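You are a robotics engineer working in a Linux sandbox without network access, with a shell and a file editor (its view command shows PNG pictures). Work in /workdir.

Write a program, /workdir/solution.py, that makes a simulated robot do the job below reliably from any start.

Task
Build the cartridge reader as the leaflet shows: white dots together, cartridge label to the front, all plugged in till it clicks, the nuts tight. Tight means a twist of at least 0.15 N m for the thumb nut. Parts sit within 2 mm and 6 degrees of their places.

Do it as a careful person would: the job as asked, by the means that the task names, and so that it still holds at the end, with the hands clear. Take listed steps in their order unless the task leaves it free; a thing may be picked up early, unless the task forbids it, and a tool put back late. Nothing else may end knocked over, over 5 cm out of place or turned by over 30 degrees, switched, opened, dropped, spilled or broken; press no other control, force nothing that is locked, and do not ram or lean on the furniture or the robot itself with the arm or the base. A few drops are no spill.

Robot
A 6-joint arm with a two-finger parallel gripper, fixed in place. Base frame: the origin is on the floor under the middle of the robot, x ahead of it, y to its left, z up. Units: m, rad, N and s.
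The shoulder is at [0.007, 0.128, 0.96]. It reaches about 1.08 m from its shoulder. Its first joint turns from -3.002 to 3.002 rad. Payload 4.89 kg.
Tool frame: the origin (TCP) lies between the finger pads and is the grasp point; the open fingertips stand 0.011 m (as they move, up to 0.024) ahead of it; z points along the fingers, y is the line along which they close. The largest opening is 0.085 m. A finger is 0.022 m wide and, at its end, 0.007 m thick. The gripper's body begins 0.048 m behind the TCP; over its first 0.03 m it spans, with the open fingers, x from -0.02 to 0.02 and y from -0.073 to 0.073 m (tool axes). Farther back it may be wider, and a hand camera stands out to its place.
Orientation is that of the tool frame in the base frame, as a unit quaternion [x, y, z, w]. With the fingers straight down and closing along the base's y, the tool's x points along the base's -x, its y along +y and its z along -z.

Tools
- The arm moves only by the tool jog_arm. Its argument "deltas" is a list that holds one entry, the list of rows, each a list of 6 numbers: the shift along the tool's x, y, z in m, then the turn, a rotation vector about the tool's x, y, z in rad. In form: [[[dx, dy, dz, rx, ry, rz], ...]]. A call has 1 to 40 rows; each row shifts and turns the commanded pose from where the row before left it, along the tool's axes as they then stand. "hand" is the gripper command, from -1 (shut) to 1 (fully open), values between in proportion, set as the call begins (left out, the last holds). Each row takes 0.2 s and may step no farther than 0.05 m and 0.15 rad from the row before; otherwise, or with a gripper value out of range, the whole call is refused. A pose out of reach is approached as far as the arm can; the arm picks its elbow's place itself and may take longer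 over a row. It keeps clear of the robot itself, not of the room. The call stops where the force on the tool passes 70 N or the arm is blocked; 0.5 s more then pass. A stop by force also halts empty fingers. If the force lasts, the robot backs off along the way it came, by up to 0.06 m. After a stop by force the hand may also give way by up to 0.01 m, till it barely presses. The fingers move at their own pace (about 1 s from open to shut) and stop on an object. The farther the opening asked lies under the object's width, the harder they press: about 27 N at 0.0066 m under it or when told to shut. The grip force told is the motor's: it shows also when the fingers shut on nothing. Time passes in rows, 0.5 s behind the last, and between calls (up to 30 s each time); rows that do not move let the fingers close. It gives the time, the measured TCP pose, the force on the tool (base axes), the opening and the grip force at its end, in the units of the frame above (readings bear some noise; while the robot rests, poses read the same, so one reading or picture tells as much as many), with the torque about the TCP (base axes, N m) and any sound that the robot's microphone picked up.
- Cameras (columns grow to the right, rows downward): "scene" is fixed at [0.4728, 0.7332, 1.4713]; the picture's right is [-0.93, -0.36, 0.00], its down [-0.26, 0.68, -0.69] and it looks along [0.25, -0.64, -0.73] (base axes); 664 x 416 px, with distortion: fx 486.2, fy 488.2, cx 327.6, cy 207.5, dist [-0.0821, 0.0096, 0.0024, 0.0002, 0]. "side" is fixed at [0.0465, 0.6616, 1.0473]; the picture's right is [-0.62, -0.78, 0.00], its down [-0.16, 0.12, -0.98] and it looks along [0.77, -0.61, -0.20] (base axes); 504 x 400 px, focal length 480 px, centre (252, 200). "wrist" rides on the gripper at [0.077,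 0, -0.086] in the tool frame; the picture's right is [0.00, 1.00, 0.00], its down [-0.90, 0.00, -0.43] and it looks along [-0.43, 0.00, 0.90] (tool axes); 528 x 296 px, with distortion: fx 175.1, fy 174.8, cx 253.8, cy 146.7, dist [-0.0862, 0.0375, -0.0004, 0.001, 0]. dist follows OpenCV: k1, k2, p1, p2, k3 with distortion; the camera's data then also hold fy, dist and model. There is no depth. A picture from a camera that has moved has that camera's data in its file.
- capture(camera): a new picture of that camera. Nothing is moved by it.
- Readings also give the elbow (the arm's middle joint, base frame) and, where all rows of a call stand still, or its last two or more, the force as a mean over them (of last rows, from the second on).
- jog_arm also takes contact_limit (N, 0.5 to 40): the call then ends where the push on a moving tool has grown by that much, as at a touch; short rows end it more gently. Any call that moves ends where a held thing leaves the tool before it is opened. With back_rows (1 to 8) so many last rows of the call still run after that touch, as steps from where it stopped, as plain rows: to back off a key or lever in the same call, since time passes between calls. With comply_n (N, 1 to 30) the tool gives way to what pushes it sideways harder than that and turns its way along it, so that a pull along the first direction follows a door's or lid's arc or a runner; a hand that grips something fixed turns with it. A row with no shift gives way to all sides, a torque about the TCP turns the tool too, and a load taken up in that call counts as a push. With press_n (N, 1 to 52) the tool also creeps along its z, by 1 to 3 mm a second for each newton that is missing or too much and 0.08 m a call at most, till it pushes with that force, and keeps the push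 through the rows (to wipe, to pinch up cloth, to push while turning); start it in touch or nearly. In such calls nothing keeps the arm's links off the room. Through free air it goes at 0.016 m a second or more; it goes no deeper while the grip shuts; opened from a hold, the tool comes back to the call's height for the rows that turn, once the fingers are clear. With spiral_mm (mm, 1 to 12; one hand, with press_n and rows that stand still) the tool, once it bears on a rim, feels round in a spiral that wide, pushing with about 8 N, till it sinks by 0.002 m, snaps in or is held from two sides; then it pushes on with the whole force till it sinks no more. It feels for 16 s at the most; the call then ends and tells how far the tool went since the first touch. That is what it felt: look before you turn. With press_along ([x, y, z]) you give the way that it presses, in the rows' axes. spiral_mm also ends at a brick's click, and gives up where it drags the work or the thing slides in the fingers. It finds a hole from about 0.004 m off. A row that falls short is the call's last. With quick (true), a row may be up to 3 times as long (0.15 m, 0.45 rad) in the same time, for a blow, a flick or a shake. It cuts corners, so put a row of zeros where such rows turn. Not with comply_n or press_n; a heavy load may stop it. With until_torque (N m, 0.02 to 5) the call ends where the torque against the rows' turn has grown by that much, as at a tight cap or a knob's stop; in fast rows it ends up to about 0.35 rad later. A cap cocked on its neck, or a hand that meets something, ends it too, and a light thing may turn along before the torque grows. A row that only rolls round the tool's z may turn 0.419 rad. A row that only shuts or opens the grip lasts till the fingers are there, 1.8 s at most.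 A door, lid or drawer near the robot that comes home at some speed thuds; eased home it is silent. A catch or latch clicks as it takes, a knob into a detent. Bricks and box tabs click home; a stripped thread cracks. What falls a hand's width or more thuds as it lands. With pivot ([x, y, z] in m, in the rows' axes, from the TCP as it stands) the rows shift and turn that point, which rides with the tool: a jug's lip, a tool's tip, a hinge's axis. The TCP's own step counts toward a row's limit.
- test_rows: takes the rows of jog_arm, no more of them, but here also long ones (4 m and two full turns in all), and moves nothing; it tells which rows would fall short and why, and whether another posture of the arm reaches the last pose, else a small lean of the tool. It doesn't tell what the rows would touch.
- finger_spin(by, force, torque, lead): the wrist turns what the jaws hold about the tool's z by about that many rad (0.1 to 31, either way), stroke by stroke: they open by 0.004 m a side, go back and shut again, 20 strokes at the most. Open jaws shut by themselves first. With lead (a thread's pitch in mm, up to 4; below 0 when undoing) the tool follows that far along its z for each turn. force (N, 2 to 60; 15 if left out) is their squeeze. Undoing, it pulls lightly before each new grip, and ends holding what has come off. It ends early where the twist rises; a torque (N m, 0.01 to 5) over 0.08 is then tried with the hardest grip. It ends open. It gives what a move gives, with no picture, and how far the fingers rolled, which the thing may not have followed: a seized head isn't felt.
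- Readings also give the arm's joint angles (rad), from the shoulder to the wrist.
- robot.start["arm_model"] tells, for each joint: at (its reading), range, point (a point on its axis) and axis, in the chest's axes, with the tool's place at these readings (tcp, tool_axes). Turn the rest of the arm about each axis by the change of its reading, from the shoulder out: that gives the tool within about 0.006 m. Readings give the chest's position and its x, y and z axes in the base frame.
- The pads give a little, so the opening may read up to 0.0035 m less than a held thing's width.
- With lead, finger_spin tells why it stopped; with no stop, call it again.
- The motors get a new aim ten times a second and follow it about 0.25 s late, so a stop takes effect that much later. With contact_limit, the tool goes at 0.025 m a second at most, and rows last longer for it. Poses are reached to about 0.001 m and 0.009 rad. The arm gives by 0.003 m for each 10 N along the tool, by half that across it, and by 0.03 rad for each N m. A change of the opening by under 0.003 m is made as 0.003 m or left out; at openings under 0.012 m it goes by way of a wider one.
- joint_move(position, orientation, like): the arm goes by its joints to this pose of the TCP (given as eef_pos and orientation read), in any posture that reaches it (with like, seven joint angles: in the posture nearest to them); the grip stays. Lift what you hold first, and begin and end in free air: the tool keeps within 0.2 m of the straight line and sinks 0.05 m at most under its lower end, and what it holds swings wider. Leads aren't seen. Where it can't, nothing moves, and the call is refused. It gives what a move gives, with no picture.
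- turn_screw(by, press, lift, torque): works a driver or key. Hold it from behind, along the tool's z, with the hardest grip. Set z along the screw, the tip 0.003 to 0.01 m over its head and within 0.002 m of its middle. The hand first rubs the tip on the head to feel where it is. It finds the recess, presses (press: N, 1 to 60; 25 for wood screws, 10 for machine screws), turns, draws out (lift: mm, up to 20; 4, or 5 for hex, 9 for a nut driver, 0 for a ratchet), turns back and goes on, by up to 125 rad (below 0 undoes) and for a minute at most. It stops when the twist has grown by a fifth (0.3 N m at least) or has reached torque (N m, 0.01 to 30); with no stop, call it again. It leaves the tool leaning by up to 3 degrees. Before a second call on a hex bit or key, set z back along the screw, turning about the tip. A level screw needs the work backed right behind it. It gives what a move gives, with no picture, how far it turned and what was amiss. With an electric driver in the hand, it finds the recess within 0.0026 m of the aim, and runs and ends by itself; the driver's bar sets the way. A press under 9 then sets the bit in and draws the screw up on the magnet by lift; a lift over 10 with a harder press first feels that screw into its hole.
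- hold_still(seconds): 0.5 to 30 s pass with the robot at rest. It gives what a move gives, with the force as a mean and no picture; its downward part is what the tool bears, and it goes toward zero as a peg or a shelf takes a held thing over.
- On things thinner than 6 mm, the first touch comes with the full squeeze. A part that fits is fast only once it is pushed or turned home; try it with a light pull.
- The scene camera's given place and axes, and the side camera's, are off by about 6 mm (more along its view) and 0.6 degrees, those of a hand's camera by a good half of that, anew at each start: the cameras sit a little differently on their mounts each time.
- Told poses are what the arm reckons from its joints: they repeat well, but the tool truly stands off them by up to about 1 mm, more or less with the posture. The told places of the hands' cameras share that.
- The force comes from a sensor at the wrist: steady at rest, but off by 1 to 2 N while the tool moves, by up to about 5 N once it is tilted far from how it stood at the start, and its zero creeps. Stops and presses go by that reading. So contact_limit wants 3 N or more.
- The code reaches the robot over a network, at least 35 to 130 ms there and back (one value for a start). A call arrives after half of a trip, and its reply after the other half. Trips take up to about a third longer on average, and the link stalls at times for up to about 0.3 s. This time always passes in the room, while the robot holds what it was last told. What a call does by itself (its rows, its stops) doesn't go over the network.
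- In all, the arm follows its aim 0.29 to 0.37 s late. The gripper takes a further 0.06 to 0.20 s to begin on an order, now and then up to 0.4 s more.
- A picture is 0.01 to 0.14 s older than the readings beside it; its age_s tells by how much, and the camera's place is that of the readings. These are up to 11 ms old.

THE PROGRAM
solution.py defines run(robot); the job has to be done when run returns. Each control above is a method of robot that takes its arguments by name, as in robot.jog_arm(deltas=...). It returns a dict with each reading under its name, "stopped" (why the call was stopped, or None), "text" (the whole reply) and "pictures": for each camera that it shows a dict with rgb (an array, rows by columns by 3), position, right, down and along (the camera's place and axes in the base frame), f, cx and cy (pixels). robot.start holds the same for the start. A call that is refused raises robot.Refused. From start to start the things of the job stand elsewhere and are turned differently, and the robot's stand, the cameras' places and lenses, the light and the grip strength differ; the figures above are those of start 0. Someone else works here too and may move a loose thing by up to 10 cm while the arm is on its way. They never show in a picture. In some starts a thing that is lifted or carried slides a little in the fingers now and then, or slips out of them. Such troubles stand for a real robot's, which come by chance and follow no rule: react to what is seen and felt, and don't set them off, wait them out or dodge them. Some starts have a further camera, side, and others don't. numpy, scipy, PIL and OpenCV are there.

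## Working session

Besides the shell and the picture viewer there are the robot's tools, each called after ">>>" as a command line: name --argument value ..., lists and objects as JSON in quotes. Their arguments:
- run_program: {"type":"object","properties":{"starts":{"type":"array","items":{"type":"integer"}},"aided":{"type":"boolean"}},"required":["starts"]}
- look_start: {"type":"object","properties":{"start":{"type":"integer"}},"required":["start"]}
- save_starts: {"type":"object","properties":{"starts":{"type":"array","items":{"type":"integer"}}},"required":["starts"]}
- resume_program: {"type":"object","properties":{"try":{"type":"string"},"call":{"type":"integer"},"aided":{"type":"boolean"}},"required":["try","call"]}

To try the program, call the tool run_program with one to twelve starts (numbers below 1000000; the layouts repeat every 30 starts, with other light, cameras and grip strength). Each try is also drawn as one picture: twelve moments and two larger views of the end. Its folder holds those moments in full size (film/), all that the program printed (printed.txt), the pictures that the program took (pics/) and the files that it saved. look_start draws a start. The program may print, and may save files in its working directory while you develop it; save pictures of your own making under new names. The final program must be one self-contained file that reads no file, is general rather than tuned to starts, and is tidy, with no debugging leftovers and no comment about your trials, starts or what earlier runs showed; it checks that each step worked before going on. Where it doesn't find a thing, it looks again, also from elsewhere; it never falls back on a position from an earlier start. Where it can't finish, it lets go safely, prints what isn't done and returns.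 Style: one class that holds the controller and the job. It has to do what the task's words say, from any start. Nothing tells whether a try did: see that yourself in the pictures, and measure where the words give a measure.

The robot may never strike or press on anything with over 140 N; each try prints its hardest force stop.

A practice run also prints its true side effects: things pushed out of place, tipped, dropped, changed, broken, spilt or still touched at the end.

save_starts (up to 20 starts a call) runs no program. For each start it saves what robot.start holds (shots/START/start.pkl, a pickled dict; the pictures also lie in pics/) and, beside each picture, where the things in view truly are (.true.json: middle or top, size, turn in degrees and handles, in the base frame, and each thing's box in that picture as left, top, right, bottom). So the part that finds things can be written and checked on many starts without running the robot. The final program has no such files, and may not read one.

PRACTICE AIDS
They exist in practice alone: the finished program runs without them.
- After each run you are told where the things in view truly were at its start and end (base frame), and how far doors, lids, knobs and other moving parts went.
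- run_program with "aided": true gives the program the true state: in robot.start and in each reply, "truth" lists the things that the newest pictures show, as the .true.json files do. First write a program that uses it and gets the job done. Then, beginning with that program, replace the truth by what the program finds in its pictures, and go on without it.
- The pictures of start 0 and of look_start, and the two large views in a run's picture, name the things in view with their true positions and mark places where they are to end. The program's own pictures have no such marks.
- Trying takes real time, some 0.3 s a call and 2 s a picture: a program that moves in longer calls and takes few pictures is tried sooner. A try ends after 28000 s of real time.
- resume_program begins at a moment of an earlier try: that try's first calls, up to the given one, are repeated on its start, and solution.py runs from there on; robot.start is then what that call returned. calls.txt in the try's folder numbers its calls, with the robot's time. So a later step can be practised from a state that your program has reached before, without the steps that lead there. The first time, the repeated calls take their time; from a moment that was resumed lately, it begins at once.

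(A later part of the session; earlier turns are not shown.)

```bash
cd /workdir && ls && cat head.py
```

```text
P0.npy
a.txt
b.txt
ba0.py
cam.py
cases.py
d0.npy
dev.py
devbase.py
dims.json
dims_base.json
dims_cartridge.json
dims_chip.json
dims_controller.json
dims_cover.json
dims_display.json
dims_knob.json
dims_nut.json
dims_spacer.json
ds.py
e.py
eyes.pkl
geo.py
head.py
head_v1.py
job.py
job_v1.py
lay.py
lg.py
lib.py
lib2.py
main.py
mk.sh
models.py
mon.py
ov.py
pics
pv.py
runs
sh.sh
sheet.py
shots
solution.py
start0
t1.py
t10.py
t11.py
t12.py
t13.py
t2.py
t3.py
t4.py
t5.py
t6.py
t7.py
t8.py
t9.py
tr.py
v
from collections import namedtuple
from types import SimpleNamespace

import cv2
import numpy as np
from scipy.optimize import least_squares
from scipy.spatial.transform import Rotation, Slerp

cv2.setNumThreads(1)
UP = np.array([0., 0., 1.])
STUDS = np.array([[52., 75, 0], [-52, 75, 0], [52, -75, 0], [-52, -75, 0]])
RINGS = STUDS + UP * 8.6
DOTS = np.array([[8., 66, 8.6], [-28, 66, 8.6], [8, 16, 8.6], [-30, 11, 8.6]])


def frame(place=(0, 0, 0), yaw=0., pitch=0., roll=0.):
    """A 4 x 4 pose from a place (mm) and three angles (degrees)."""
    pose = np.eye(4)
    pose[:3, :3] = Rotation.from_euler('ZYX', [yaw, pitch, roll], degrees=True).as_matrix()
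    pose[:3, 3] = place
    return pose


def nudged(pose, step):
    """The pose shifted by step[:3] (mm) and turned by step[3:6] (degrees), along its own axes."""
    change = np.eye(4)
    change[:3, :3] = cv2.Rodrigues(np.radians(step[3:6]))[0]
    change[:3, 3] = step[:3]
    return pose @ change


def step_between(a, b):
    change = np.linalg.inv(a) @ b
    return np.r_[change[:3, 3], Rotation.from_matrix(change[:3, :3]).as_rotvec(degrees=True)]


def carry(pose, points):
    return np.asarray(points, float) @ pose[:3, :3].T + pose[:3, 3]


def yaw_of(pose):
    return np.degrees(np.arctan2(-pose[0, 1], pose[1, 1]))


def tilt_of(pose):
    return np.degrees(np.arccos(np.clip(pose[2, 2], -1, 1)))


def wrap(angle):
    return (angle + 180) % 360 - 180


def tip_ahead(opening):
    """How far the fingertips stand ahead of the TCP."""
    return np.interp(opening, [15, 25, 35, 45, 60, 85], [24, 23.5, 22.7, 21.4, 18.4, 11.5])


def project(view, points, eye=None):
    """Pixels of points in the base frame; eye corrects the told camera."""
    eye = view.eye if eye is None else eye
    camera = nudged(view.told, eye)
    local = (np.asarray(points, float) - camera[:3, 3]) @ camera[:3, :3]
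    x, y = np.moveaxis(np.clip(local[..., :2] / np.maximum(local[..., 2:], 1), -2, 2), -1, 0)
    k1, k2, p1, p2, k3 = view.dist
    r2 = x * x + y * y
    radial = 1 + r2 * (k1 + r2 * (k2 + r2 * k3))
    bent = np.stack([x * radial + 2 * p1 * x * y + p2 * (r2 + 2 * x * x),
                     y * radial + 2 * p2 * x * y + p1 * (r2 + 2 * y * y)], -1)
    return bent * view.focal * (1 + eye[8] / 100) + view.centre + eye[6:8]


def make_view(picture, tool, opening, eye, gains):
    told = np.eye(4)
    u, _, vt = np.linalg.svd(np.array([picture['right'], picture['down'], picture['along']]).T)
    told[:3, :3], told[:3, 3] = u @ vt, np.array(picture['position']) * 1000
    view = SimpleNamespace(
        rgb=np.asarray(picture['rgb'], np.float32) * gains, told=told, tool=tool, opening=opening, eye=eye,
        focal=np.array([picture['f'], picture.get('fy', picture['f'])]),
        centre=np.array([picture['cx'], picture['cy']]), dist=picture.get('dist', np.zeros(5)))
    view.free, view.shades = unhidden(view), shades(view.rgb)
    return view


def unhidden(view):
    """The mask of the pixels that the gripper doesn't cover."""
    half, tip = view.opening / 2, tip_ahead(view.opening)
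    pad = [(x, half + y, tip - z) for x in (-11, 11) for y, z in ((0, 0), (8, 0), (0, 38), (14, 38))]
    link = [(x, y, z) for x in (-18, 18) for y, z in ((half, tip - 38), (half + 28, tip - 40), (80, -55), (80, -70), (8, -55))]
    body = [(x, y, z) for x, z in ((20, -46), (-20, -46), (40, -70)) for y in (-75, 75)]
    free = np.ones(view.rgb.shape[:2], np.uint8)
    for solid in (pad, link, body):
        for side in (1, -1):
            pixels = project(view, carry(view.tool, np.array(solid) * [1, side, 1]))
            cv2.fillConvexPoly(free, cv2.convexHull(pixels.round().astype(np.int32)), 0)
    return cv2.erode(free, np.ones((5, 5), np.uint8), borderValue=0)


def plan(view, pose, half, step):
    """The view laid onto the xy plane of pose, and where that is seen; rows go with x, columns with y."""
    n = np.round(np.broadcast_to(half, 2) / step).astype(int)
    x, y = np.mgrid[-n[0]:n[0] + 1, -n[1]:n[1] + 1] * step
    pixels = project(view, carry(pose, np.stack([x, y, 0 * x], -1))).astype(np.float32)
    return (cv2.remap(view.rgb, pixels, None, cv2.INTER_CUBIC),
            cv2.remap(view.free, pixels, None, cv2.INTER_NEAREST) > 0)


def spot_mark(view, pose, point, outer, inner, reach):
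    """The pixel of a bright ring or dot that lies within reach of a point of the board, or None."""
    step, margin = .4, outer + 2
    around = pose @ frame(point)
    image, seen = plan(view, around, margin + reach, step)
    n = round(margin / step)
    radius = np.hypot(*np.mgrid[-n:n + 1, -n:n + 1]) * step
    shape = cv2.GaussianBlur(((radius < outer) & (radius >= inner)).astype(np.float32), (0, 0), 1.8)
    match = cv2.matchTemplate(image @ np.float32([1, 1, -.5]), shape, cv2.TM_CCOEFF_NORMED)
    i, j = np.unravel_index(match.argmax(), match.shape)
    if match[i, j] < .75 or not 0 < min(i, j) <= max(i, j) < len(match) - 1:
        return None
    if seen[i:i + 2 * n, j:j + 2 * n].mean() < .95:
        return None
    peak = [k + (a - c) / (a + c - 2 * b) / 2 - len(match) // 2
            for k, (a, b, c) in ((i, match[i - 1:i + 2, j]), (j, match[i, j - 1:j + 2]))]
    return project(view, carry(around, [peak[0] * step, peak[1] * step, 0]))


def board_marks(view, pose, reach):
    marks = [(point, spot_mark(view, pose, point, 6.6, 2.5, reach)) for point in RINGS]
    if reach <= 3:
        marks += [(point, spot_mark(view, pose, point, 2.2, 0, reach)) for point in DOTS]
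    return [(view, point, pixel) for point, pixel in marks if pixel is not None]


def box(x, y, at=(0, 0), corner=0):
    """The outline of a rectangle, x by y, with rounded corners if asked."""
    angles = np.radians([[a + b for b in ((0, 45, 90) if corner else (45,))] for a in (0, 90, 180, 270)])
    signs = np.array([[1, 1], [-1, 1], [-1, -1], [1, -1]])[:, None]
    arcs = corner * np.stack([np.cos(angles), np.sin(angles)], -1)
    return (signs * [x / 2 - corner, y / 2 - corner] + arcs).reshape(-1, 2) + at


def disc(diameter, at=(0, 0)):
    angles = np.linspace(0, 2 * np.pi, 16 if diameter > 6 else 10, endpoint=False)
    return np.c_[np.cos(angles), np.sin(angles)] * diameter / 2 * (1 + 3.3 / len(angles) ** 2) + at


def corners(solid):
    outline, low, high = solid[:3]
    return np.r_[np.c_[outline, np.full(len(outline), low)], np.c_[outline, np.full(len(outline), high)]]


def coverage(grid, polygons):
    """How much of each pixel lies inside all of the convex polygons."""
    lines = []
    for polygon in polygons:
        hull = cv2.convexHull(polygon.astype(np.float32))[:, 0]
        edge = np.roll(hull, -1, 0) - hull
        normal = edge[:, ::-1] * np.float32([-1, 1]) / (np.hypot(*edge.T)[:, None] + 1e-9)
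        lines.append(np.c_[normal, -(normal * hull).sum(1)])
    return np.clip((np.concatenate(lines) @ grid).min(0) + .5, 0, 1)


def faces(grid, solids, to_pixels, height):
    """Each pixel's share of the background and of each solid's side and end, seen from that height."""
    shares = np.zeros((1 + 2 * len(solids), grid.shape[1]), np.float32)
    shares[0] = 1
    for k, solid in enumerate(solids):
        low, high = solid[1:3]
        bottom, top = np.split(to_pixels(corners(solid)), 2)
        if high > low:
            layers = [[np.r_[bottom, top]], [top] if height > high else [bottom] if height < low else []]
        elif height < low:
            layers = []
        else:
            layers = [[bottom], [bottom, top]] if high < low else [[], [top]]
        for index, polygons in enumerate(layers, 1 + 2 * k):
            if polygons:
                cover = coverage(grid, polygons)
                shares[:index] *= 1 - cover
                shares[index] = cover
    return shares


def smooth(images, sigma):
    return np.array([cv2.GaussianBlur(image, (0, 0), sigma) for image in images])


def patches_of(views, solids, pose):
    """The parts of the views around a model, with each pixel's place in an ideal camera."""
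    points = carry(pose, np.concatenate([corners(solid) for solid in solids]))
    patches = []
    for view in views:
        pixels = project(view, points)
        left, top = np.maximum(pixels.min(0) - 8, 0).astype(int)
        right, bottom = np.minimum(pixels.max(0) + 9, view.free.shape[::-1]).astype(int)
        if min(right - left, bottom - top) < 12:
            continue
        focal, centre = view.focal * (1 + view.eye[8] / 100), view.centre + view.eye[6:8]
        lens = np.array([[focal[0], 0, centre[0]], [0, focal[1], centre[1]], [0, 0, 1]])
        raw = np.mgrid[top:bottom, left:right][::-1].reshape(2, -1).T.astype(np.float32)
        ideal = cv2.undistortPoints(raw[:, None], lens, view.dist)[:, 0] * focal[0]
        patches.append(SimpleNamespace(
            rgb=view.rgb[top:bottom, left:right].transpose(2, 0, 1).copy(), free=view.free[top:bottom, left:right],
            grid=np.float32([*ideal.T, np.ones(len(ideal))]), focal=focal[0], camera=nudged(view.told, view.eye)))
    return patches


def render(patch, solids, pose):
    local = np.linalg.inv(patch.camera) @ pose

    def to_pixels(points):
        points = carry(local, points)
        return points[:, :2] / points[:, 2:] * patch.focal

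    height = np.linalg.inv(local)[2, 3]
    return faces(patch.grid, solids, to_pixels, height).reshape(-1, *patch.free.shape)


def paint(patch, image, shares):
    """The colours, slowly varying over each face, that explain the image best."""
    flat, free = shares.reshape(len(shares), -1), patch.free.ravel()
    pixels = image.reshape(3, -1).T
    colours = np.linalg.solve((flat * free) @ flat.T + .1 * np.eye(len(flat)),
                              (flat * free) @ pixels + .1 * pixels.mean(0)).astype(np.float32)
    rest = image - (colours.T @ flat).reshape(image.shape)
    fields = np.broadcast_to(colours[:, :, None, None], (len(flat), *image.shape)).copy()
    for field, share in zip(fields, shares):
        pure = np.float32(share > .93) * patch.free
        if pure.sum() > 30:
            local = smooth([*(rest * pure), pure], 2.5)
            field += local[:3] / (local[3] + .01)
    return fields


def fit(patches, solids, start, slack, blurs=(1.5, 1.5, 1, 1, .5, .5, 0, 0, 0, 0)):
    """The pose near start in which the model explains the patches best, and the misfit that is left.

    slack tells how far each of the pose's six figures is expected to be off.
    """
    slack = np.array(slack, float)
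    size = max(np.abs(solid[0]).max() for solid in solids)
    probes = np.diag([.2] * 3 + [10 / size] * 3)[slack > 0]
    pose, misfit = start, 0
    for blur in blurs:
        sigma = np.hypot(.7, blur)
        stiffness = np.diag(slack[slack > 0] ** -2.)
        pull = -stiffness @ step_between(start, pose)[slack > 0]
        misfit = 0
        for patch in patches:
            image = smooth(patch.rgb, blur) if blur else patch.rgb
            sharp = render(patch, solids, pose)
            shares = smooth(sharp, sigma)
            fields = paint(patch, image, shares)
            rest = image - np.einsum('kij,kcij->cij', shares, fields)
            changes = [render(patch, solids, nudged(pose, probe)) - sharp for probe in probes]
            slopes = np.array([smooth(np.einsum('kij,kcij->cij', change, fields), sigma).ravel() / probe.sum()
                               for change, probe in zip(changes, probes)])
            squares = (rest ** 2).sum(0)
            weights = np.tile((patch.free / (squares + 30 ** 2)).ravel(), 3) / sigma ** 2
            stiffness += (slopes * weights) @ slopes.T
            pull += (slopes * weights) @ rest.ravel()
            misfit += (patch.free * np.log1p(squares / 30 ** 2)).sum()
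        step = np.zeros(6)
        step[slack > 0] = 1.4 * np.linalg.solve(stiffness, pull)
        pose = nudged(pose, step)
    return SimpleNamespace(pose=pose, misfit=misfit)


def shades(rgb):
    """Masks of the colours that tell the things apart."""
    hue, strength, value = cv2.split(cv2.cvtColor(cv2.GaussianBlur(rgb, (0, 0), .6), cv2.COLOR_RGB2HSV))

    def tint(low, high, least):
        return ((hue - low) % 360 < high - low) & (strength > least) & (value > 60)

    mat, table = tint(190, 214.5, .5), tint(125, 190, .17)
    grey = (strength * value < 55) & ~table
    dark = grey & (value < 125)
    return dict(
        mat=mat, table=table, ground=mat | table, grey=grey, dark=dark, dim=value < 145,
        white=(strength < .33) & (value > 140) & ~table, brass=tint(30, 90, .12) | grey & (value > 215),
        clear=tint(125, 220, .1) & (value > 90) & ~dark, slate=tint(200, 235, .15) & ~mat, navy=tint(214.5, 245, .2),
        purple=tint(240, 300, .2), red=tint(-22, 12, .25), orange=tint(13, 33, .45))


def shade_plans(views, names, pose, half, step):
    """Top views of some colours' masks on the xy plane of pose, each place taken from the nearest views."""
    n = np.round(np.broadcast_to(half, 2) / step).astype(int)
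    x, y = np.mgrid[-n[0]:n[0] + 1, -n[1]:n[1] + 1] * step
    points = carry(pose, np.stack([x, y, 0 * x], -1))
    sums, total = np.zeros((len(names), *x.shape)), 1e-40
    for view in views:
        pixels = project(view, points).astype(np.float32)
        weight = cv2.remap(view.free, pixels, None, cv2.INTER_NEAREST) * ((points - view.told[:3, 3]) ** 2).sum(-1) ** -4.
        sums += [cv2.remap(np.float32(view.shades[name]), pixels, None, cv2.INTER_LINEAR) * weight for name in names]
        total += weight
    return np.float32(sums / total)


def search(views, kind, middle, half, on_ground=True):
    """Places around middle that look like that kind of thing: (score, pose), best first."""
    solids = [(*solid[:3], solid[3] if on_ground or solid[3] != 'clear' else None) for solid in MODELS[kind]]
    first = next(solid for solid in solids if solid[3])
    size = np.hypot(*first[0].T).max() + 7
    step = 1.25 if size < 50 else 2.5
    around = first[3] if not on_ground else 'clear' if kind in ('cover', 'cartridge') else 'ground'
    names = [*sorted({solid[3] for solid in solids if solid[3]}), around]
    n = round(size / step)
    plans = shade_plans(views, names, frame([*middle[:2], middle[2] + first[2]]), np.add(half, n * step), step)
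    if not on_ground:
        plans[-1] = 1 - plans[-1]
    yaws = [0] if kind in ROUND else np.arange(0, 360, 10 if size < 50 else 5)
    scores = []
    for yaw in yaws:
        labels = np.zeros((2 * n + 1, 2 * n + 1), np.uint8)
        for outline, _, _, name in solids:
            pixels = outline @ frame(yaw=yaw)[1::-1, :2].T / step + n
            cv2.fillConvexPoly(labels, (pixels * 16).round().astype(np.int32), names.index(name) + 1 if name else 99, shift=4)
        away = cv2.distanceTransform(np.uint8(labels == 0), cv2.DIST_L2, 3) * step
        labels[(away > 2.5) & (away < 6.5)] = len(names)
        masks = [np.float32(labels == k + 1) for k in range(len(names))]
        scores.append(np.prod([
            (cv2.matchTemplate(plan, mask / mask.sum(), cv2.TM_CCORR) + .02) ** min(1, mask.sum() * step ** 2 / 70)
            for plan, mask in zip(plans, masks)], 0))
    best = np.max(scores, 0)
    peaks = []
    while len(peaks) < 8 and best.max() > .15:
        i, j = np.unravel_index(best.argmax(), best.shape)
        place = middle + np.r_[(np.array([i, j]) - np.array(best.shape) // 2) * step, 0]
        peaks.append((float(best[i, j]), frame(place, yaws[np.argmax([score[i, j] for score in scores])])))
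        cv2.circle(best, (int(j), int(i)), round(size / step * .7), 0, -1)
    return peaks


def colour_balance(view):
    """The gains that give the mat and the table their usual colours."""
    return np.float32([150, 275, 318]) / sum(np.median(view.rgb[view.shades[name] & (view.free > 0)], 0) for name in ('mat', 'table'))


def adjust(marks, pose, slack, eye_slack=None):
    """The board's pose that fits its marks, the camera's corrections if they may vary too, and the miss in pixels."""
    eye = marks[0][0].eye

    def corrections(x):
        return eye if eye_slack is None else x[6:] * eye_slack

    def misses(x):
        board = nudged(pose, x[:6] * slack)
        return np.concatenate([project(view, carry(board, point), corrections(x)) - pixel
                               for view, point, pixel in marks] + [.15 * x])

    start = np.zeros(6) if eye_slack is None else np.r_[np.zeros(6), eye / eye_slack]
    best = least_squares(misses, start, loss='soft_l1', f_scale=.3)
    return nudged(pose, best.x[:6] * slack), corrections(best.x), np.sqrt(np.mean(best.fun[:2 * len(marks)] ** 2))


def tube_contrast(views, cover):
    """How plainly the faintest of the clear cover's four tubes shows, were the cover in that pose."""
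    contrasts = []
    for stud in STUDS:
        plans = [plan(view, cover @ frame(stud + [-40, 0, 23]), 8, 1.) for view in views]
        spreads = [image[..., 0].std() for image, seen in plans if seen.all()]
        contrasts += [np.median(spreads)] if spreads else []
    return min(contrasts, default=0)


def room_map(views, pose, half, name, step=2.):
    """Top view of where any of the views shows bare ground of that name."""
    n = round(half / step)
    x, y = np.mgrid[-n:n + 1, -n:n + 1] * step
    points = carry(pose, np.stack([x, y, 0 * x], -1))
    bare = [cv2.remap(view.shades[name] * view.free, project(view, points).astype(np.float32), None, cv2.INTER_NEAREST)
            for view in views]
    return points, np.max(bare, 0)


MODELS = dict(
    base=[(box(126, 172, corner=6), 0, 10, 'slate'), (box(6.4, 70.4, (-59, 0)), 10, 10, None)],
    spacer=[(disc(13.2), 0, 9.8, 'white'), (disc(5.4), 9.8, 0, None)],
    board=[(box(124, 170), 7, 8.6, 'purple'), (box(17, 62, (40, 0)), 8.6, 20.6, 'grey')]
    + [(disc(13.2, stud[:2]), 8.6, 8.6, 'brass') for stud in STUDS],
    chip=[(box(16, 35), 0, 5.3, None), (box(13.4, 36.2), 4.8, 8.2, 'dark'),
          (box(4.7, 21, (0, -3.2)), 8.2, 8.2, None), (disc(4.4, (0, 14.3)), 8.2, 8.2, 'white')],
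    display=[(box(25.6, 32.3), 4.5, 8.2, None), (box(27.3, 42), 8.2, 9.6, 'red'),
             (disc(4.3, (0, 17.4)), 9.6, 9.6, 'white'), (box(19.4, 32.7, (0, -2.8)), 9.6, 12.3, 'grey')],
    controller=[(box(18, 41), 1, 8.2, None), (box(18, 44.5), 8.2, 9.8, 'navy'),
                (disc(4.4, (0, 17.9)), 9.8, 9.8, 'white'), (box(8.2, 8.2, (0, .9)), 9.8, 10.3, 'dim'),
                (box(7, 8.6, (0, -18.5)), 9.8, 12.4, 'grey')],
    cover=[(box(18.6, 61.4), 25, 33.6, 'dark'), (box(11.4, 54.2), 33.6, 25.5, 'clear')],
    nut=[(disc(21.3), 3.8, 11.8, 'brass'), (disc(5.5), 11.8, 2, 'dim')],
    cartridge=[(box(8.7, 51.5), 5.5, 58, 'orange'), (box(2.8, 14.2, (-2.3, 0)), 58, 58, 'white')],
    knob=[(disc(19.7), 0, 14.5, 'red')])
# What else stands in the fingers' way: the mat with its pegs and ribs, studs, sockets, the shaft, the clear plate.
BULK = dict(
    mat=[(box(300, 640, (-10, 0)), -4, 0)] + [(box(3, 3, (-110, y)), 0, 5) for y in (-66, -22, 22, 66)]
    + [(box(90, 3, (65, y)), 0, 7) for y in (155, 275)],
    base=[(box(4, 4, stud[:2]), 10, 56) for stud in STUDS],
    board=[(box(17, 37, (x, 42)), 8.6, 12.6) for x in (8, -28)]
    + [(box(18, 42, (8, -10)), 8.6, 17), (box(26, 33, (-30, -10)), 8.6, 17), (box(6, 6, (-12, -50)), 8.6, 47)],
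    cover=[(box(126, 172, (-40, 0)), 22, 24)])
ROUND = ('spacer', 'nut', 'knob')
```

```bash
cd /workdir && cat mk.sh sh.sh dev.py pv.py ov.py; wc job.py head.py
```

```text
#!/bin/bash
# ./mk.sh            -> final program;  ./mk.sh "LAST=6;SKIP_SPIN=1;RESUME=('019_start1',3)" -> dev build
cd /workdir; cat head.py job.py > main.py
if [ -z "$1" ]; then cp main.py solution.py; else (cat main.py dev.py; echo "LAST=99;LENIENT=0;SKIP_SPIN=0;RESUME=None;$1") > solution.py; fi
python -c "import ast;ast.parse(open('solution.py').read())"
#!/bin/bash
# compact log view: sh.sh run start [from] [to]
sed -e "s/stopped in row [0-9]*: the force on the tool changed by as much as was aske/TOUCH/; s/stopped in row [0-9]*: it sank and bears again, or is held from two sides; /SANK/; s/the tool went since the first touch/went/; s/jog_ar //; s/'contact_limit'/lim/; s/'press_n'/P/; s/'spiral_mm'/sp/; s/  */ /g" runs/$1_start$2/out.txt | cut -c1-230 | sed -n "${3:-1},${4:-\$}p"


import builtins, pickle, time as _time, traceback
_out = open('out.txt', 'w')
def print(*a): builtins.print(*a, file=_out, flush=True)
NAMES = dict(spacer='spacer', board='board', chip='chip', display='display', controller='controller', cover='cover', nut='nut', knob='knob', cartridge='cartridge')
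HALF = dict(spacer=5, board=26.6, chip=4, display=6, controller=6.3, cover=17, nut=6, knob=7.5, cartridge=29)
PLAIN = ('mean force', 'time', 'eef_pos', 'orientation', 'ft_force', 'wrist_torque', 'width', 'grip_force', 'joint angles', 'elbow', 'chest position', 'chest axes', "joints allow a turn about the tool's z of")
class Dev(Builder):
    truth = None; calls = 0; shots = 0
    def call(self, control, **a):
        self.calls += 1
        try: return super().call(control, **a)
        finally:
            r = self.reply
            x = [t[:70] for t in r['text'].split('\n') if t.split(':')[0] not in PLAIN]
            if x or 'press_n' in a: print('    %.0f #%d' % (r['time'], self.calls), control[:6], {k: v for k, v in a.items() if k not in ('deltas', 'like', 'position', 'orientation')}, self.tool[:3, 3].round(1), r['ft_force'], 'w%.1f' % self.opening, x)
    def look(self):
        self.calls += 1
        o = self.robot.capture(camera='wrist'); p = o['pictures']['wrist']; self.truth = o.get('truth')
        with open('log.pkl', 'ab') as f:
            pickle.dump(dict(p, rgb=cv2.imencode('.png', p['rgb'])[1], tool=self.tool, opening=self.opening, eye=self.eye.copy(), gains=self.gains, truth=self.truth, call=self.calls, time=self.reply['time'], held=self.held and (self.held.kind, self.held.pose), base=self.base, done=list(self.done)), f)
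        self.shots += 1
        return make_view(p, self.tool, self.opening, self.eye, self.gains)
    def note(self, tag, kind, *what):
        text = []
        for w in what:
            if isinstance(w, np.ndarray) and w.shape == (4, 4):
                m = carry(w, [-40 * (kind == 'cover'), 0, HALF[kind]])
                text.append('%s yaw %.1f tilt %.1f' % (m.round(1), yaw_of(w), tilt_of(w)))
                T = [t for t in self.truth or [] if NAMES[kind] in t['name']]
                if T:
                    t = min(T, key=lambda t: np.linalg.norm(np.array(t['centre']) * 1000 - m))
                    text.append('| err %s yaw %.0f true tilt %s' % ((m - np.array(t['centre']) * 1000).round(1), 0 if kind in ROUND else wrap(yaw_of(w) - t['yaw'] - 90), t['tilt']))
            else: text.append(np.round(w, 1) if isinstance(w, float) else w)
        print('%.0f p%d' % (self.reply['time'], self.shots - 1), tag, kind, *text)
    def survey(self):
        print('%.0f p%d survey' % (self.reply['time'], self.shots)); super().survey()
    def accept(self, kind, place, resting, fast):
        ok = super().accept(kind, place, resting, fast)
        T = [t for t in self.truth or [] if NAMES[kind] in t['name']]
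        if not ok:
            print('   NOT ACCEPTED fast', fast, [(carry(np.linalg.inv(self.base), np.array(t['centre']) * 1000).round(0), t['yaw'], t['tilt']) for t in T])
        return ok or LENIENT and fast
    def tighten(self):
        if not SKIP_SPIN: return super().tighten()
    def build(self):
        np.set_printoptions(suppress=True, linewidth=200)
        first = 0
        if RESUME:
            state = pickle.load(open('/workdir/runs/%s/state%d.pkl' % RESUME, 'rb')); first = RESUME[1]
            self.__dict__.update(state); self.overview = [make_view(*a[:3], self.eye, self.gains) for a in self.overview]
        try:
            for k, step in enumerate([self.prepare] + [lambda a=a: self.install(*a) for a in STEPS]):
                if k < first: continue
                if k > LAST: break
                state = {a: b for a, b in self.__dict__.items() if a not in ('robot', 'views', 'reply', 'overview')}
                state['overview'] = [(dict(rgb=np.uint8(np.round(v.rgb / self.gains)), right=v.told[:3, 0], down=v.told[:3, 1], along=v.told[:3, 2], position=v.told[:3, 3] / 1000, f=v.focal[0], fy=v.focal[1], cx=v.centre[0], cy=v.centre[1], dist=v.dist), v.tool, v.opening) for v in self.overview]
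                pickle.dump(state, open('state%d.pkl' % k, 'wb'))
                print('== step', k, 'after call', self.calls, 'time %.0f cpu %.0f' % (self.reply['time'], _time.process_time()))
                step()
                if k == 0: print('eye', self.eye.round(2), 'base', self.base[:3, 3].round(1), 'yaw %.2f' % yaw_of(self.base), list(self.standing))
            print('FINISHED')
        except Unfinished as trouble: print(f'Not finished: {trouble}.')
        except Exception: print(traceback.format_exc())
        self.held = None
        self.move(shifted(self.aim, UP * 80))
def run(robot): Dev(robot).build()
import pickle,sys,cv2,numpy as np
from mon import montage
from main import *
def load(run,s):
    L=[]
    with open(f'runs/{run}_start{s}/log.pkl','rb') as f:
        while True:
            try: L.append(pickle.load(f))
            except EOFError: return L
def view(p,eye=None):
    return make_view(dict(p,rgb=cv2.imdecode(p['rgb'],1)),p['tool'],p['opening'],p['eye'] if eye is None else eye,p['gains'])
def bgr(a): return np.clip(a[...,::-1],0,255).astype(np.uint8)
def crop(p,at=None,r=60,k=3):
    v=view(p); c=project(v,carry(v.tool,[0,0,24]) if at is None else at)
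    return cv2.resize(cv2.getRectSubPix(bgr(v.rgb),(2*r,2*r),tuple(map(float,c))),None,fx=k,fy=k,interpolation=cv2.INTER_CUBIC)[::-1,::-1].copy()
def label(im,t): cv2.putText(im,str(t),(4,16),0,.55,(0,255,255),2); return im
if __name__=='__main__':
    L=load(sys.argv[1],sys.argv[2]); r=int(sys.argv[3]); idx=[int(a) for a in sys.argv[4:]]
    ims=[label(crop(L[i],r=r,k=360/2/r) if r else bgr(view(L[i]).rgb)[::-1,::-1].copy(),i) for i in idx]
    montage(ims,'v/a.png',4 if r else 3,1)
from pv import *
def overlay(v,solids,pose,r=26,k=7):
    c=project(v,carry(pose,[0,0,6])); im=cv2.resize(cv2.getRectSubPix(bgr(v.rgb),(2*r,2*r),tuple(map(float,c))),None,fx=k,fy=k,interpolation=cv2.INTER_CUBIC)
    raw=im.copy()
    for so in solids:
        px=(project(v,carry(pose,corners(so)))-c+r)*k-.5
        n=len(px)//2
        cv2.polylines(im,[px[n:].round().astype(np.int32)],True,(0,255,255),1)
        cv2.polylines(im,[cv2.convexHull(px.round().astype(np.int32))],True,(0,255,0),1)
    return raw,im
  661  3988 33099 job.py
  400  2610 19302 head.py
 1061  6598 52401 total
```

```bash
cd /workdir && sed -n 1,340p job.py
```

```text
# Each kind is gripped across its x, with the fingertips at tips. It shows with at least that score, goes that deep
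# into its seat and takes that push to click.
Kind = namedtuple('Kind', 'tips width score depth push')
KINDS = dict(
    spacer=Kind((0, 0, 1.5), 12.5, .55, 46, 0), board=Kind((40, 0, 10.5), 16.5, .18, 36, 0),
    chip=Kind((0, 0, 4.5), 16, .45, 4, 24), display=Kind((0, 0, 5.5), 27, .2, 7, 24),
    controller=Kind((0, 0, 5.5), 18, .18, 7, 24), cover=Kind((0, 0, 26), 18.7, .28, 35, 0),
    nut=Kind((0, 0, 3), 20, .42, 10, 0), knob=Kind((0, 0, 5), 19.5, .5, 12, 20),
    cartridge=Kind((0, 0, 42), 9, .25, 32, 25))
# The leaflet's steps: each part's place in the frame of the base, whose x points to the back.
STEPS = [*(('spacer', (x, y, 10)) for x, y, _ in STUDS), ('board', (0, 0, 13.1)), ('chip', (8, 42, 22)),
         ('chip', (-28, 42, 22)), ('display', (-30, -10, 23.9)), ('controller', (8, -10, 23.9)), ('cover', (40, 0, 22)),
         *(('nut', (x, y, 46)) for x, y, _ in STUDS), ('knob', (-12, -50, 48.7)), ('cartridge', (40, 0, 25))]
BENCH = 744
REACH = 905


class Unfinished(Exception):
    """The job can't go on."""


class Setback(Exception):
    """The part at hand has to be fetched anew."""


def hand_pose(place, heading, lean=0.):
    """The tool pointing down, turned to a heading and leant about its closing line."""
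    return frame(place, heading, 180 + lean)


def shifted(pose, shift):
    return frame(shift) @ pose


def swing(place):
    """The first joint's angle with the tool above a place."""
    x, y = place[0] - 60, place[1]
    return np.degrees(np.arctan2(y, x) - np.arcsin(133 / max(np.hypot(x, y), 200)))


def twist(pose):
    """The tool's heading away from the middle of the wrist's range."""
    return wrap(yaw_of(pose) - swing(pose[:3, 3]))


def overreach(pose):
    wrist = carry(pose, [0, 0, -242])
    return np.hypot(wrist[0] - 60, wrist[1]) - REACH


def within_reach(pose, tip):
    """The tool's pose, leant outward about its fingertips where the arm wouldn't reach it."""
    tips = carry(pose, UP * tip)
    lean = nudged(frame(tips), np.r_[0, 0, 0, np.cross(tips, UP) / np.hypot(*tips[:2])]) @ frame(-tips)
    for _ in range(30):
        if overreach(pose) > 10:
            pose = lean @ pose
    return pose


def apart(a, b):
    return np.hypot(*(a[:2, 3] - b[:2, 3]))


def grip_on(kind, side):
    """The tool's pose in the frame of a part that it grips."""
    return hand_pose(KINDS[kind].tips + UP * tip_ahead(KINDS[kind].width), side)


def level_grip(kind, part):
    """For a round part that leans or lies: an upright grip, from which leaning the hand stands the part up."""
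    half = MODELS[kind][0][2] / 2
    middle, axis, tilt = carry(part, UP * half), part[:3, 2], tilt_of(part)
    heading = np.degrees(np.arctan2(-axis[1], -axis[0]))
    if abs(wrap(heading - swing(middle))) > (90 if tilt > 60 else 155):
        heading, tilt = heading + 180, -min(tilt, 180 - tilt)
        tilt = 180 + tilt if tilt < -60 else tilt
    part = frame(middle, heading, -tilt, 0) @ frame(UP * -half, -90)
    return part, hand_pose(middle + UP * 19, heading) @ frame((5 if tilt > 60 else 0, 0, 0))


def grips(kind, part, yaw):
    """The ways to grip a part: its pose, turned from yaw in steps if it is round, and the tool's."""
    if kind not in ROUND:
        return [(part, part @ grip_on(kind, side)) for side in (90, -90)]
    if tilt_of(part) > 1:
        return [level_grip(kind, part)]
    parts = [frame(part[:3, 3], yaw + turn) for turn in range(0, 360, 15)]
    parts = [part for part in parts if abs(twist(part @ grip_on(kind, 90))) < 98]
    return [(part, part @ grip_on(kind, 90)) for part in parts]


def finger_sweep(tool, width, opening):
    """Points on the underside of the room that the fingers and their links take while they close to a width."""
    tips = [(x, y, 0) for x in np.linspace(-11, 11, 9) for y in np.linspace(width / 2 + 1, opening / 2 + 7.5, 6)]
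    links = [(x, opening / 2 + y, -z) for x in np.linspace(-18, 18, 9)
             for y, z in ((11, 18), (14, 36), (19, 38), (24, 39), (28, 40), (32, 48), (36, 55))]
    side = np.array(tips + links) + UP * tip_ahead(width)
    return carry(tool, np.r_[side, side * [1, -1, 1]])


def corner_model(stud, things):
    """What shows at a stud of the base once these things are in their places."""
    kinds = {kind for kind, place in things if kind == 'board' or np.allclose(place[:2], stud[:2])}
    if 'nut' in kinds:
        return [(outline, low + 46, high + 46) for outline, low, high, _ in MODELS['nut']]
    if 'board' in kinds:
        return [(disc(13.2), 21.7, 21.7), (disc(4), 21.7, 55)]
    if 'spacer' in kinds:
        return [(disc(13.2), 10, 19.8), (disc(4), 19.8, 55)]
    return [(disc(4), 10, 55)]


class Builder:
    """Moves the arm, finds the parts with the hand camera and builds the cartridge reader."""

    def __init__(self, robot):
        self.robot, self.reply = robot, robot.start
        self.aim, self.adrift, self.told = self.tool, False, ''
        self.eye, self.gains = np.zeros(9), np.ones(3, np.float32)
        self.base = self.mat = None
        self.overview, self.surveys, self.struck_off, self.standing = [], 0, [], {}
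        self.views, self.held, self.lost, self.bumps = [], None, None, []
        self.done = []

    # The arm

    @property
    def tool(self):
        pose = frame(np.array(self.reply['eef_pos']) * 1000)
        pose[:3, :3] = Rotation.from_quat(self.reply['orientation']).as_matrix()
        return pose

    @property
    def opening(self):
        return self.reply['width'] * 1000

    def call(self, control, **arguments):
        self.reply = getattr(self.robot, control)(**arguments)
        self.told += self.reply['text']
        if self.reply['stopped'] or 'press_n' in arguments or control == 'finger_spin':
            self.aim, self.adrift = self.tool, True
        if self.held and (self.opening < KINDS[self.held.kind].width - 5 or 'left the tool' in self.reply['text']):
            self.aim, self.adrift, self.lost = self.tool, True, (self.tool @ self.held.pose)[:3, 3]
            raise Setback('it slipped out of the fingers')
        return not self.reply['stopped']

    def move(self, goal, stride=45, opening=None, **options):
        """Goes straight to the goal, turning the wrist within its range. Tells whether it got there."""
        ends = np.array([self.aim, goal])
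        headings = [swing(pose[:3, 3]) + twist(pose) for pose in ends]
        leans = Rotation.from_matrix([(frame(yaw=-heading) @ pose)[:3, :3] for heading, pose in zip(headings, ends)])
        way, lean = np.linalg.norm(np.diff(ends[:, :3, 3], axis=0)), np.degrees((leans[0].inv() * leans[1]).magnitude())
        rolls_only = way + lean + 180 - tilt_of(goal) < 1e-4
        count = int(max(way / stride, (np.ptp(headings) + lean) / (23 if rolls_only else 8))) + 1
        poses = []
        for share in np.linspace(0, 1, count + 1):
            pose = np.eye(4)
            pose[:3, :3] = Slerp([0, 1], leans)(share).as_matrix()
            poses.append(frame([1 - share, share] @ ends[:, :3, 3], np.interp(share, [0, 1], headings)) @ pose)
        rows = [(step_between(a, b) * np.repeat([1e-3, np.pi / 180], 3)).round(7).tolist() for a, b in zip(poses, poses[1:])]
        rows.append([0.] * 6)
        if opening is not None:
            options['hand'] = opening / 42.5 - 1
        self.aim = goal
        return all(self.call('jog_arm', deltas=[rows[k:k + 38]], **options) for k in range(0, len(rows), 38))

    def settle(self, goal):
        """Goes to a pose close by in free air, exactly, also where a stop has left the aim uncertain."""
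        if self.adrift:
            self.move(goal)
            self.adrift = False
            try:
                self.call('joint_move', position=(goal[:3, 3] / 1000).tolist(), like=self.reply['joint angles'],
                          orientation=Rotation.from_matrix(goal[:3, :3]).as_quat().tolist())
            except self.robot.Refused:
                self.adrift = True
        elif np.abs(step_between(self.aim, goal)).max() > .01:
            self.move(goal)

    def travel(self, goal, opening=None):
        """Goes to a pose by a way on which the fingers and what they hold clear the studs."""
        hanging = 24 if self.opening < 80 or (opening or 85) < 80 else 12
        if self.held:
            hanging = max(hanging, self.held.pose[2, 3])
        level = (BENCH if self.base is None else self.base[2, 3]) + 70 + hanging
        if apart(self.aim, goal) > 3 or abs(wrap(yaw_of(goal) - yaw_of(self.aim))) > 5:
            if self.aim[2, 3] < level - .1:
                self.move(shifted(self.aim, UP * (level - self.aim[2, 3])), 30)
            self.move(shifted(goal, UP * max(level - goal[2, 3], 0)), opening=opening)
        elif opening is not None:
            self.move(goal, opening=opening)
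        self.settle(goal)

    def feel(self, goal, limit=6):
        """Goes gently to the goal or to the first touch. Tells how far short it ends."""
        self.move(goal, 5, contact_limit=limit)
        return np.linalg.norm(self.tool[:3, 3] - goal[:3, 3])

    def press(self, force, **options):
        self.call('jog_arm', deltas=[[[0.] * 6] * 6], press_n=force, **options)

    def set_opening(self, opening):
        self.call('jog_arm', deltas=[[[0.] * 6]], hand=min(opening, 85) / 42.5 - 1)

    def let_go(self):
        """Opens a little and draws the fingers back along their length."""
        if self.held:
            width, self.held = KINDS[self.held.kind].width, None
            if self.opening < width + 5 or self.reply['grip_force'] > 5:
                self.set_opening(max(self.opening, width) + 6.5)
            self.move(nudged(self.aim, [0, 0, -35, 0, 0, 0]), 12)

    # Seeing

    def look(self):
        picture = self.robot.capture(camera='wrist')['pictures']['wrist']
        return make_view(picture, self.tool, self.opening, self.eye, self.gains)

    def look_from(self, pose):
        while overreach(pose) > 0:
            pose = shifted(pose, -5 * pose[:3, 3] * [1, 1, 0] / np.hypot(*pose[:2, 3]))
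        self.travel(pose, None if self.opening > 80 else 85)
        return self.look()

    def look_around(self, place, height=82):
        """Four views of a place, one from each side."""
        above = np.r_[place[:2], self.base[2, 3] + height]
        turns = [-135, -45, 45, 135][::-1 if twist(self.aim) > 0 else 1]
        self.views = [self.look_from(hand_pose(above, swing(above) + turn)) for turn in turns]
        return self.views

    def has(self, kind):
        return any(name == kind for name, _ in self.done)

    def relief(self, points, least=0):
        """The height of the known things under points; only of those that are at least that wide."""
        things = [('mat', self.mat), ('base', self.base), *self.standing.items()]
        things += [(kind, self.base @ frame(place)) for kind, place in self.done]
        height = np.full(points.shape[:-1], self.mat[2, 3] - 4)
        for kind, pose in things:
            local = carry(np.linalg.inv(pose), points)[..., :2]
            for outline, low, high, *_ in MODELS.get(kind, []) + BULK.get(kind, []):
                under = ((local > outline.min(0) - 1.2) & (local < outline.max(0) + 1.2)).all(-1)
                if np.ptp(outline, axis=0).min() >= least:
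                    height = np.where(under, np.maximum(height, pose[2, 3] + max(low, high)), height)
        return height

    def find_base(self):
        """Finds the base roughly, from high above the bench."""
        for x, y in ((600, 90), (500, -150), (500, 300), (700, -150), (700, 300)):
            view = self.look_from(hand_pose([x, y, BENCH + 356], 0, -8))
            if min(view.shades['mat'].mean(), view.shades['table'].mean()) < .01:
                continue
            self.gains = self.gains * colour_balance(view)
            found = search([self.look()], 'base', np.array([x + 130., y, BENCH]), (280, 330))
            if found and found[0][0] > .65:
                self.base = frame(found[0][1][:3, 3], wrap(2 * yaw_of(found[0][1])) / 2)
                return
        raise Unfinished("the base wasn't found")

    def calibrate(self):
        """Works out how the hand camera truly sits, from views of the board's rings."""
        for _ in range(3):
            rough = self.locate('board')[:3, 3]
            place, views = rough + UP * 9, list(self.views)
            for turn, angle, lean, height in ((-60, 40, -30, 107), (0, 10, 0, 150), (60, 40, -30, 107), (90, 15, 0, 87)):
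                pose = hand_pose(place + UP * height, swing(place) + turn, lean)
                camera = carry(pose, [77, 0, -86]) - place
                back = frame(yaw=yaw_of(pose))[:3, 0] * camera[2] * np.tan(np.radians(angle))
                views.append(self.look_from(shifted(pose, -back - camera * [1, 1, 0])))
            for _, pose in search(views[:4], 'board', rough, (20, 20))[:1]:
                if self.read_board(views, pose, np.array([5, 5, 5, .5, .5, .5, 1, 1, 1])) is not None:
                    return
            self.eye[:] = 0
        raise Unfinished("the hand camera couldn't be checked against the board")

    def read_board(self, views, pose, eye_slack=None):
        """The board's exact pose by its rings and dots, or None where they don't agree."""
        for reach in (18, 8, 3, 2):
            marks = [mark for view in (views[:4] if reach > 8 else views) for mark in board_marks(view, pose, reach)]
            if len(marks) < 6:
                return None
            pose, self.eye[:], miss = adjust(marks, pose, np.full(6, 10), eye_slack)
        return pose if miss < .5 and len(marks) >= 3 * len(views) else None

    def measure_base(self):
        """Finds the bare base exactly, with its yellow strip at the front."""
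        solids = MODELS['base']
        for _ in range(3):
            views = self.look_around(self.base[:3, 3], 112)
            starts = [frame(pose[:3, 3], yaw_of(pose) + turn) for turn in (0, 180)
                      for _, pose in search(views, 'base', self.base[:3, 3], (40, 40))[:1]]
            strips = [shade_plans(views, ['brass'], pose @ frame((-59, 0, 10)), (8, 30), 1.).mean() for pose in starts]
            if max(strips, default=0) < .2:
                self.find_base()
                continue
            start = starts[np.argmax(strips)]
            self.base = fit(patches_of(views, solids, start), solids, start, (5, 5, 5, 0, 0, 3), (3, 2, 1, 1, .5, 0, 0)).pose
            if self.track_base([]):
                self.mat = self.base
                return
        raise Unfinished("the base's studs weren't found")

    def track_base(self, things):
        """Follows the base, with these things on it, by its outline and then its corners. Tells whether they agree."""
        outline = [(box(124, 170), 20, 21.7)] if any(kind == 'board' for kind, _ in things) else MODELS['base']
        base = self.base
        for _ in range(2):
            base = fit(patches_of(self.views, outline, base), outline, base, (5, 5, 0, 0, 0, 3), (3, 2, 1, .5)).pose
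        found = []
        for stud in STUDS:
            solids, start = corner_model(stud, things), base @ frame(stud)
            found.append(fit(patches_of(self.views, solids, start), solids, start, (2, 2, 0, 0, 0, 0)).pose[:3, 3])
        best = least_squares(lambda x: (carry(base @ frame((*x[:2], 0), x[2]), STUDS) - found).ravel(), np.zeros(3))
        base = base @ frame((*best.x[:2], 0), best.x[2])
        self.note('track', 'base', step_between(self.base, base)[[0, 1, 5]].round(2), best.x.round(2), np.abs(best.fun).max().round(2))
        self.base = base
        return np.abs(best.fun).max() < 1.2

    def survey(self):
        """Takes pictures of the whole bench; each time from other places."""
        heading = (0, 25, -25)[self.surveys % 3]
        stations = [(x, y * side) for x, side in ((-160, 1), (-10, -1)) for y in (280, 0, -280)]
        camera = hand_pose(UP * 156, heading) @ frame((-77, 0, 0))
        self.overview = [self.look_from(self.base @ frame((x + 20 * (self.surveys % 2), y, 0)) @ camera) for x, y in stations]
        self.surveys, self.struck_off = self.surveys + 1, []
        self.list_standing()

    def list_standing(self):
        """Notes the tall loose parts, which the fingers have to stay clear of."""
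        self.standing = {kind: pose for kind in ('cover', 'cartridge') if not self.has(kind)
                         for pose in self.sightings(self.overview, kind, self.base[:3, 3], (220, 460))[:1]}

    def sightings(self, views, kind, middle, half):
        """Where the views show loose parts of a kind on the bench, the likeliest first."""
        found = [pose for score, pose in search(views, kind, np.r_[middle[:2], self.base[2, 3]], half) if score > KINDS[kind].score]
        if kind == 'cover':
            found = [(tube_contrast(views, pose), pose) for turn in (0, 180) for pose in (pose @ frame(yaw=turn) for pose in found)]
```

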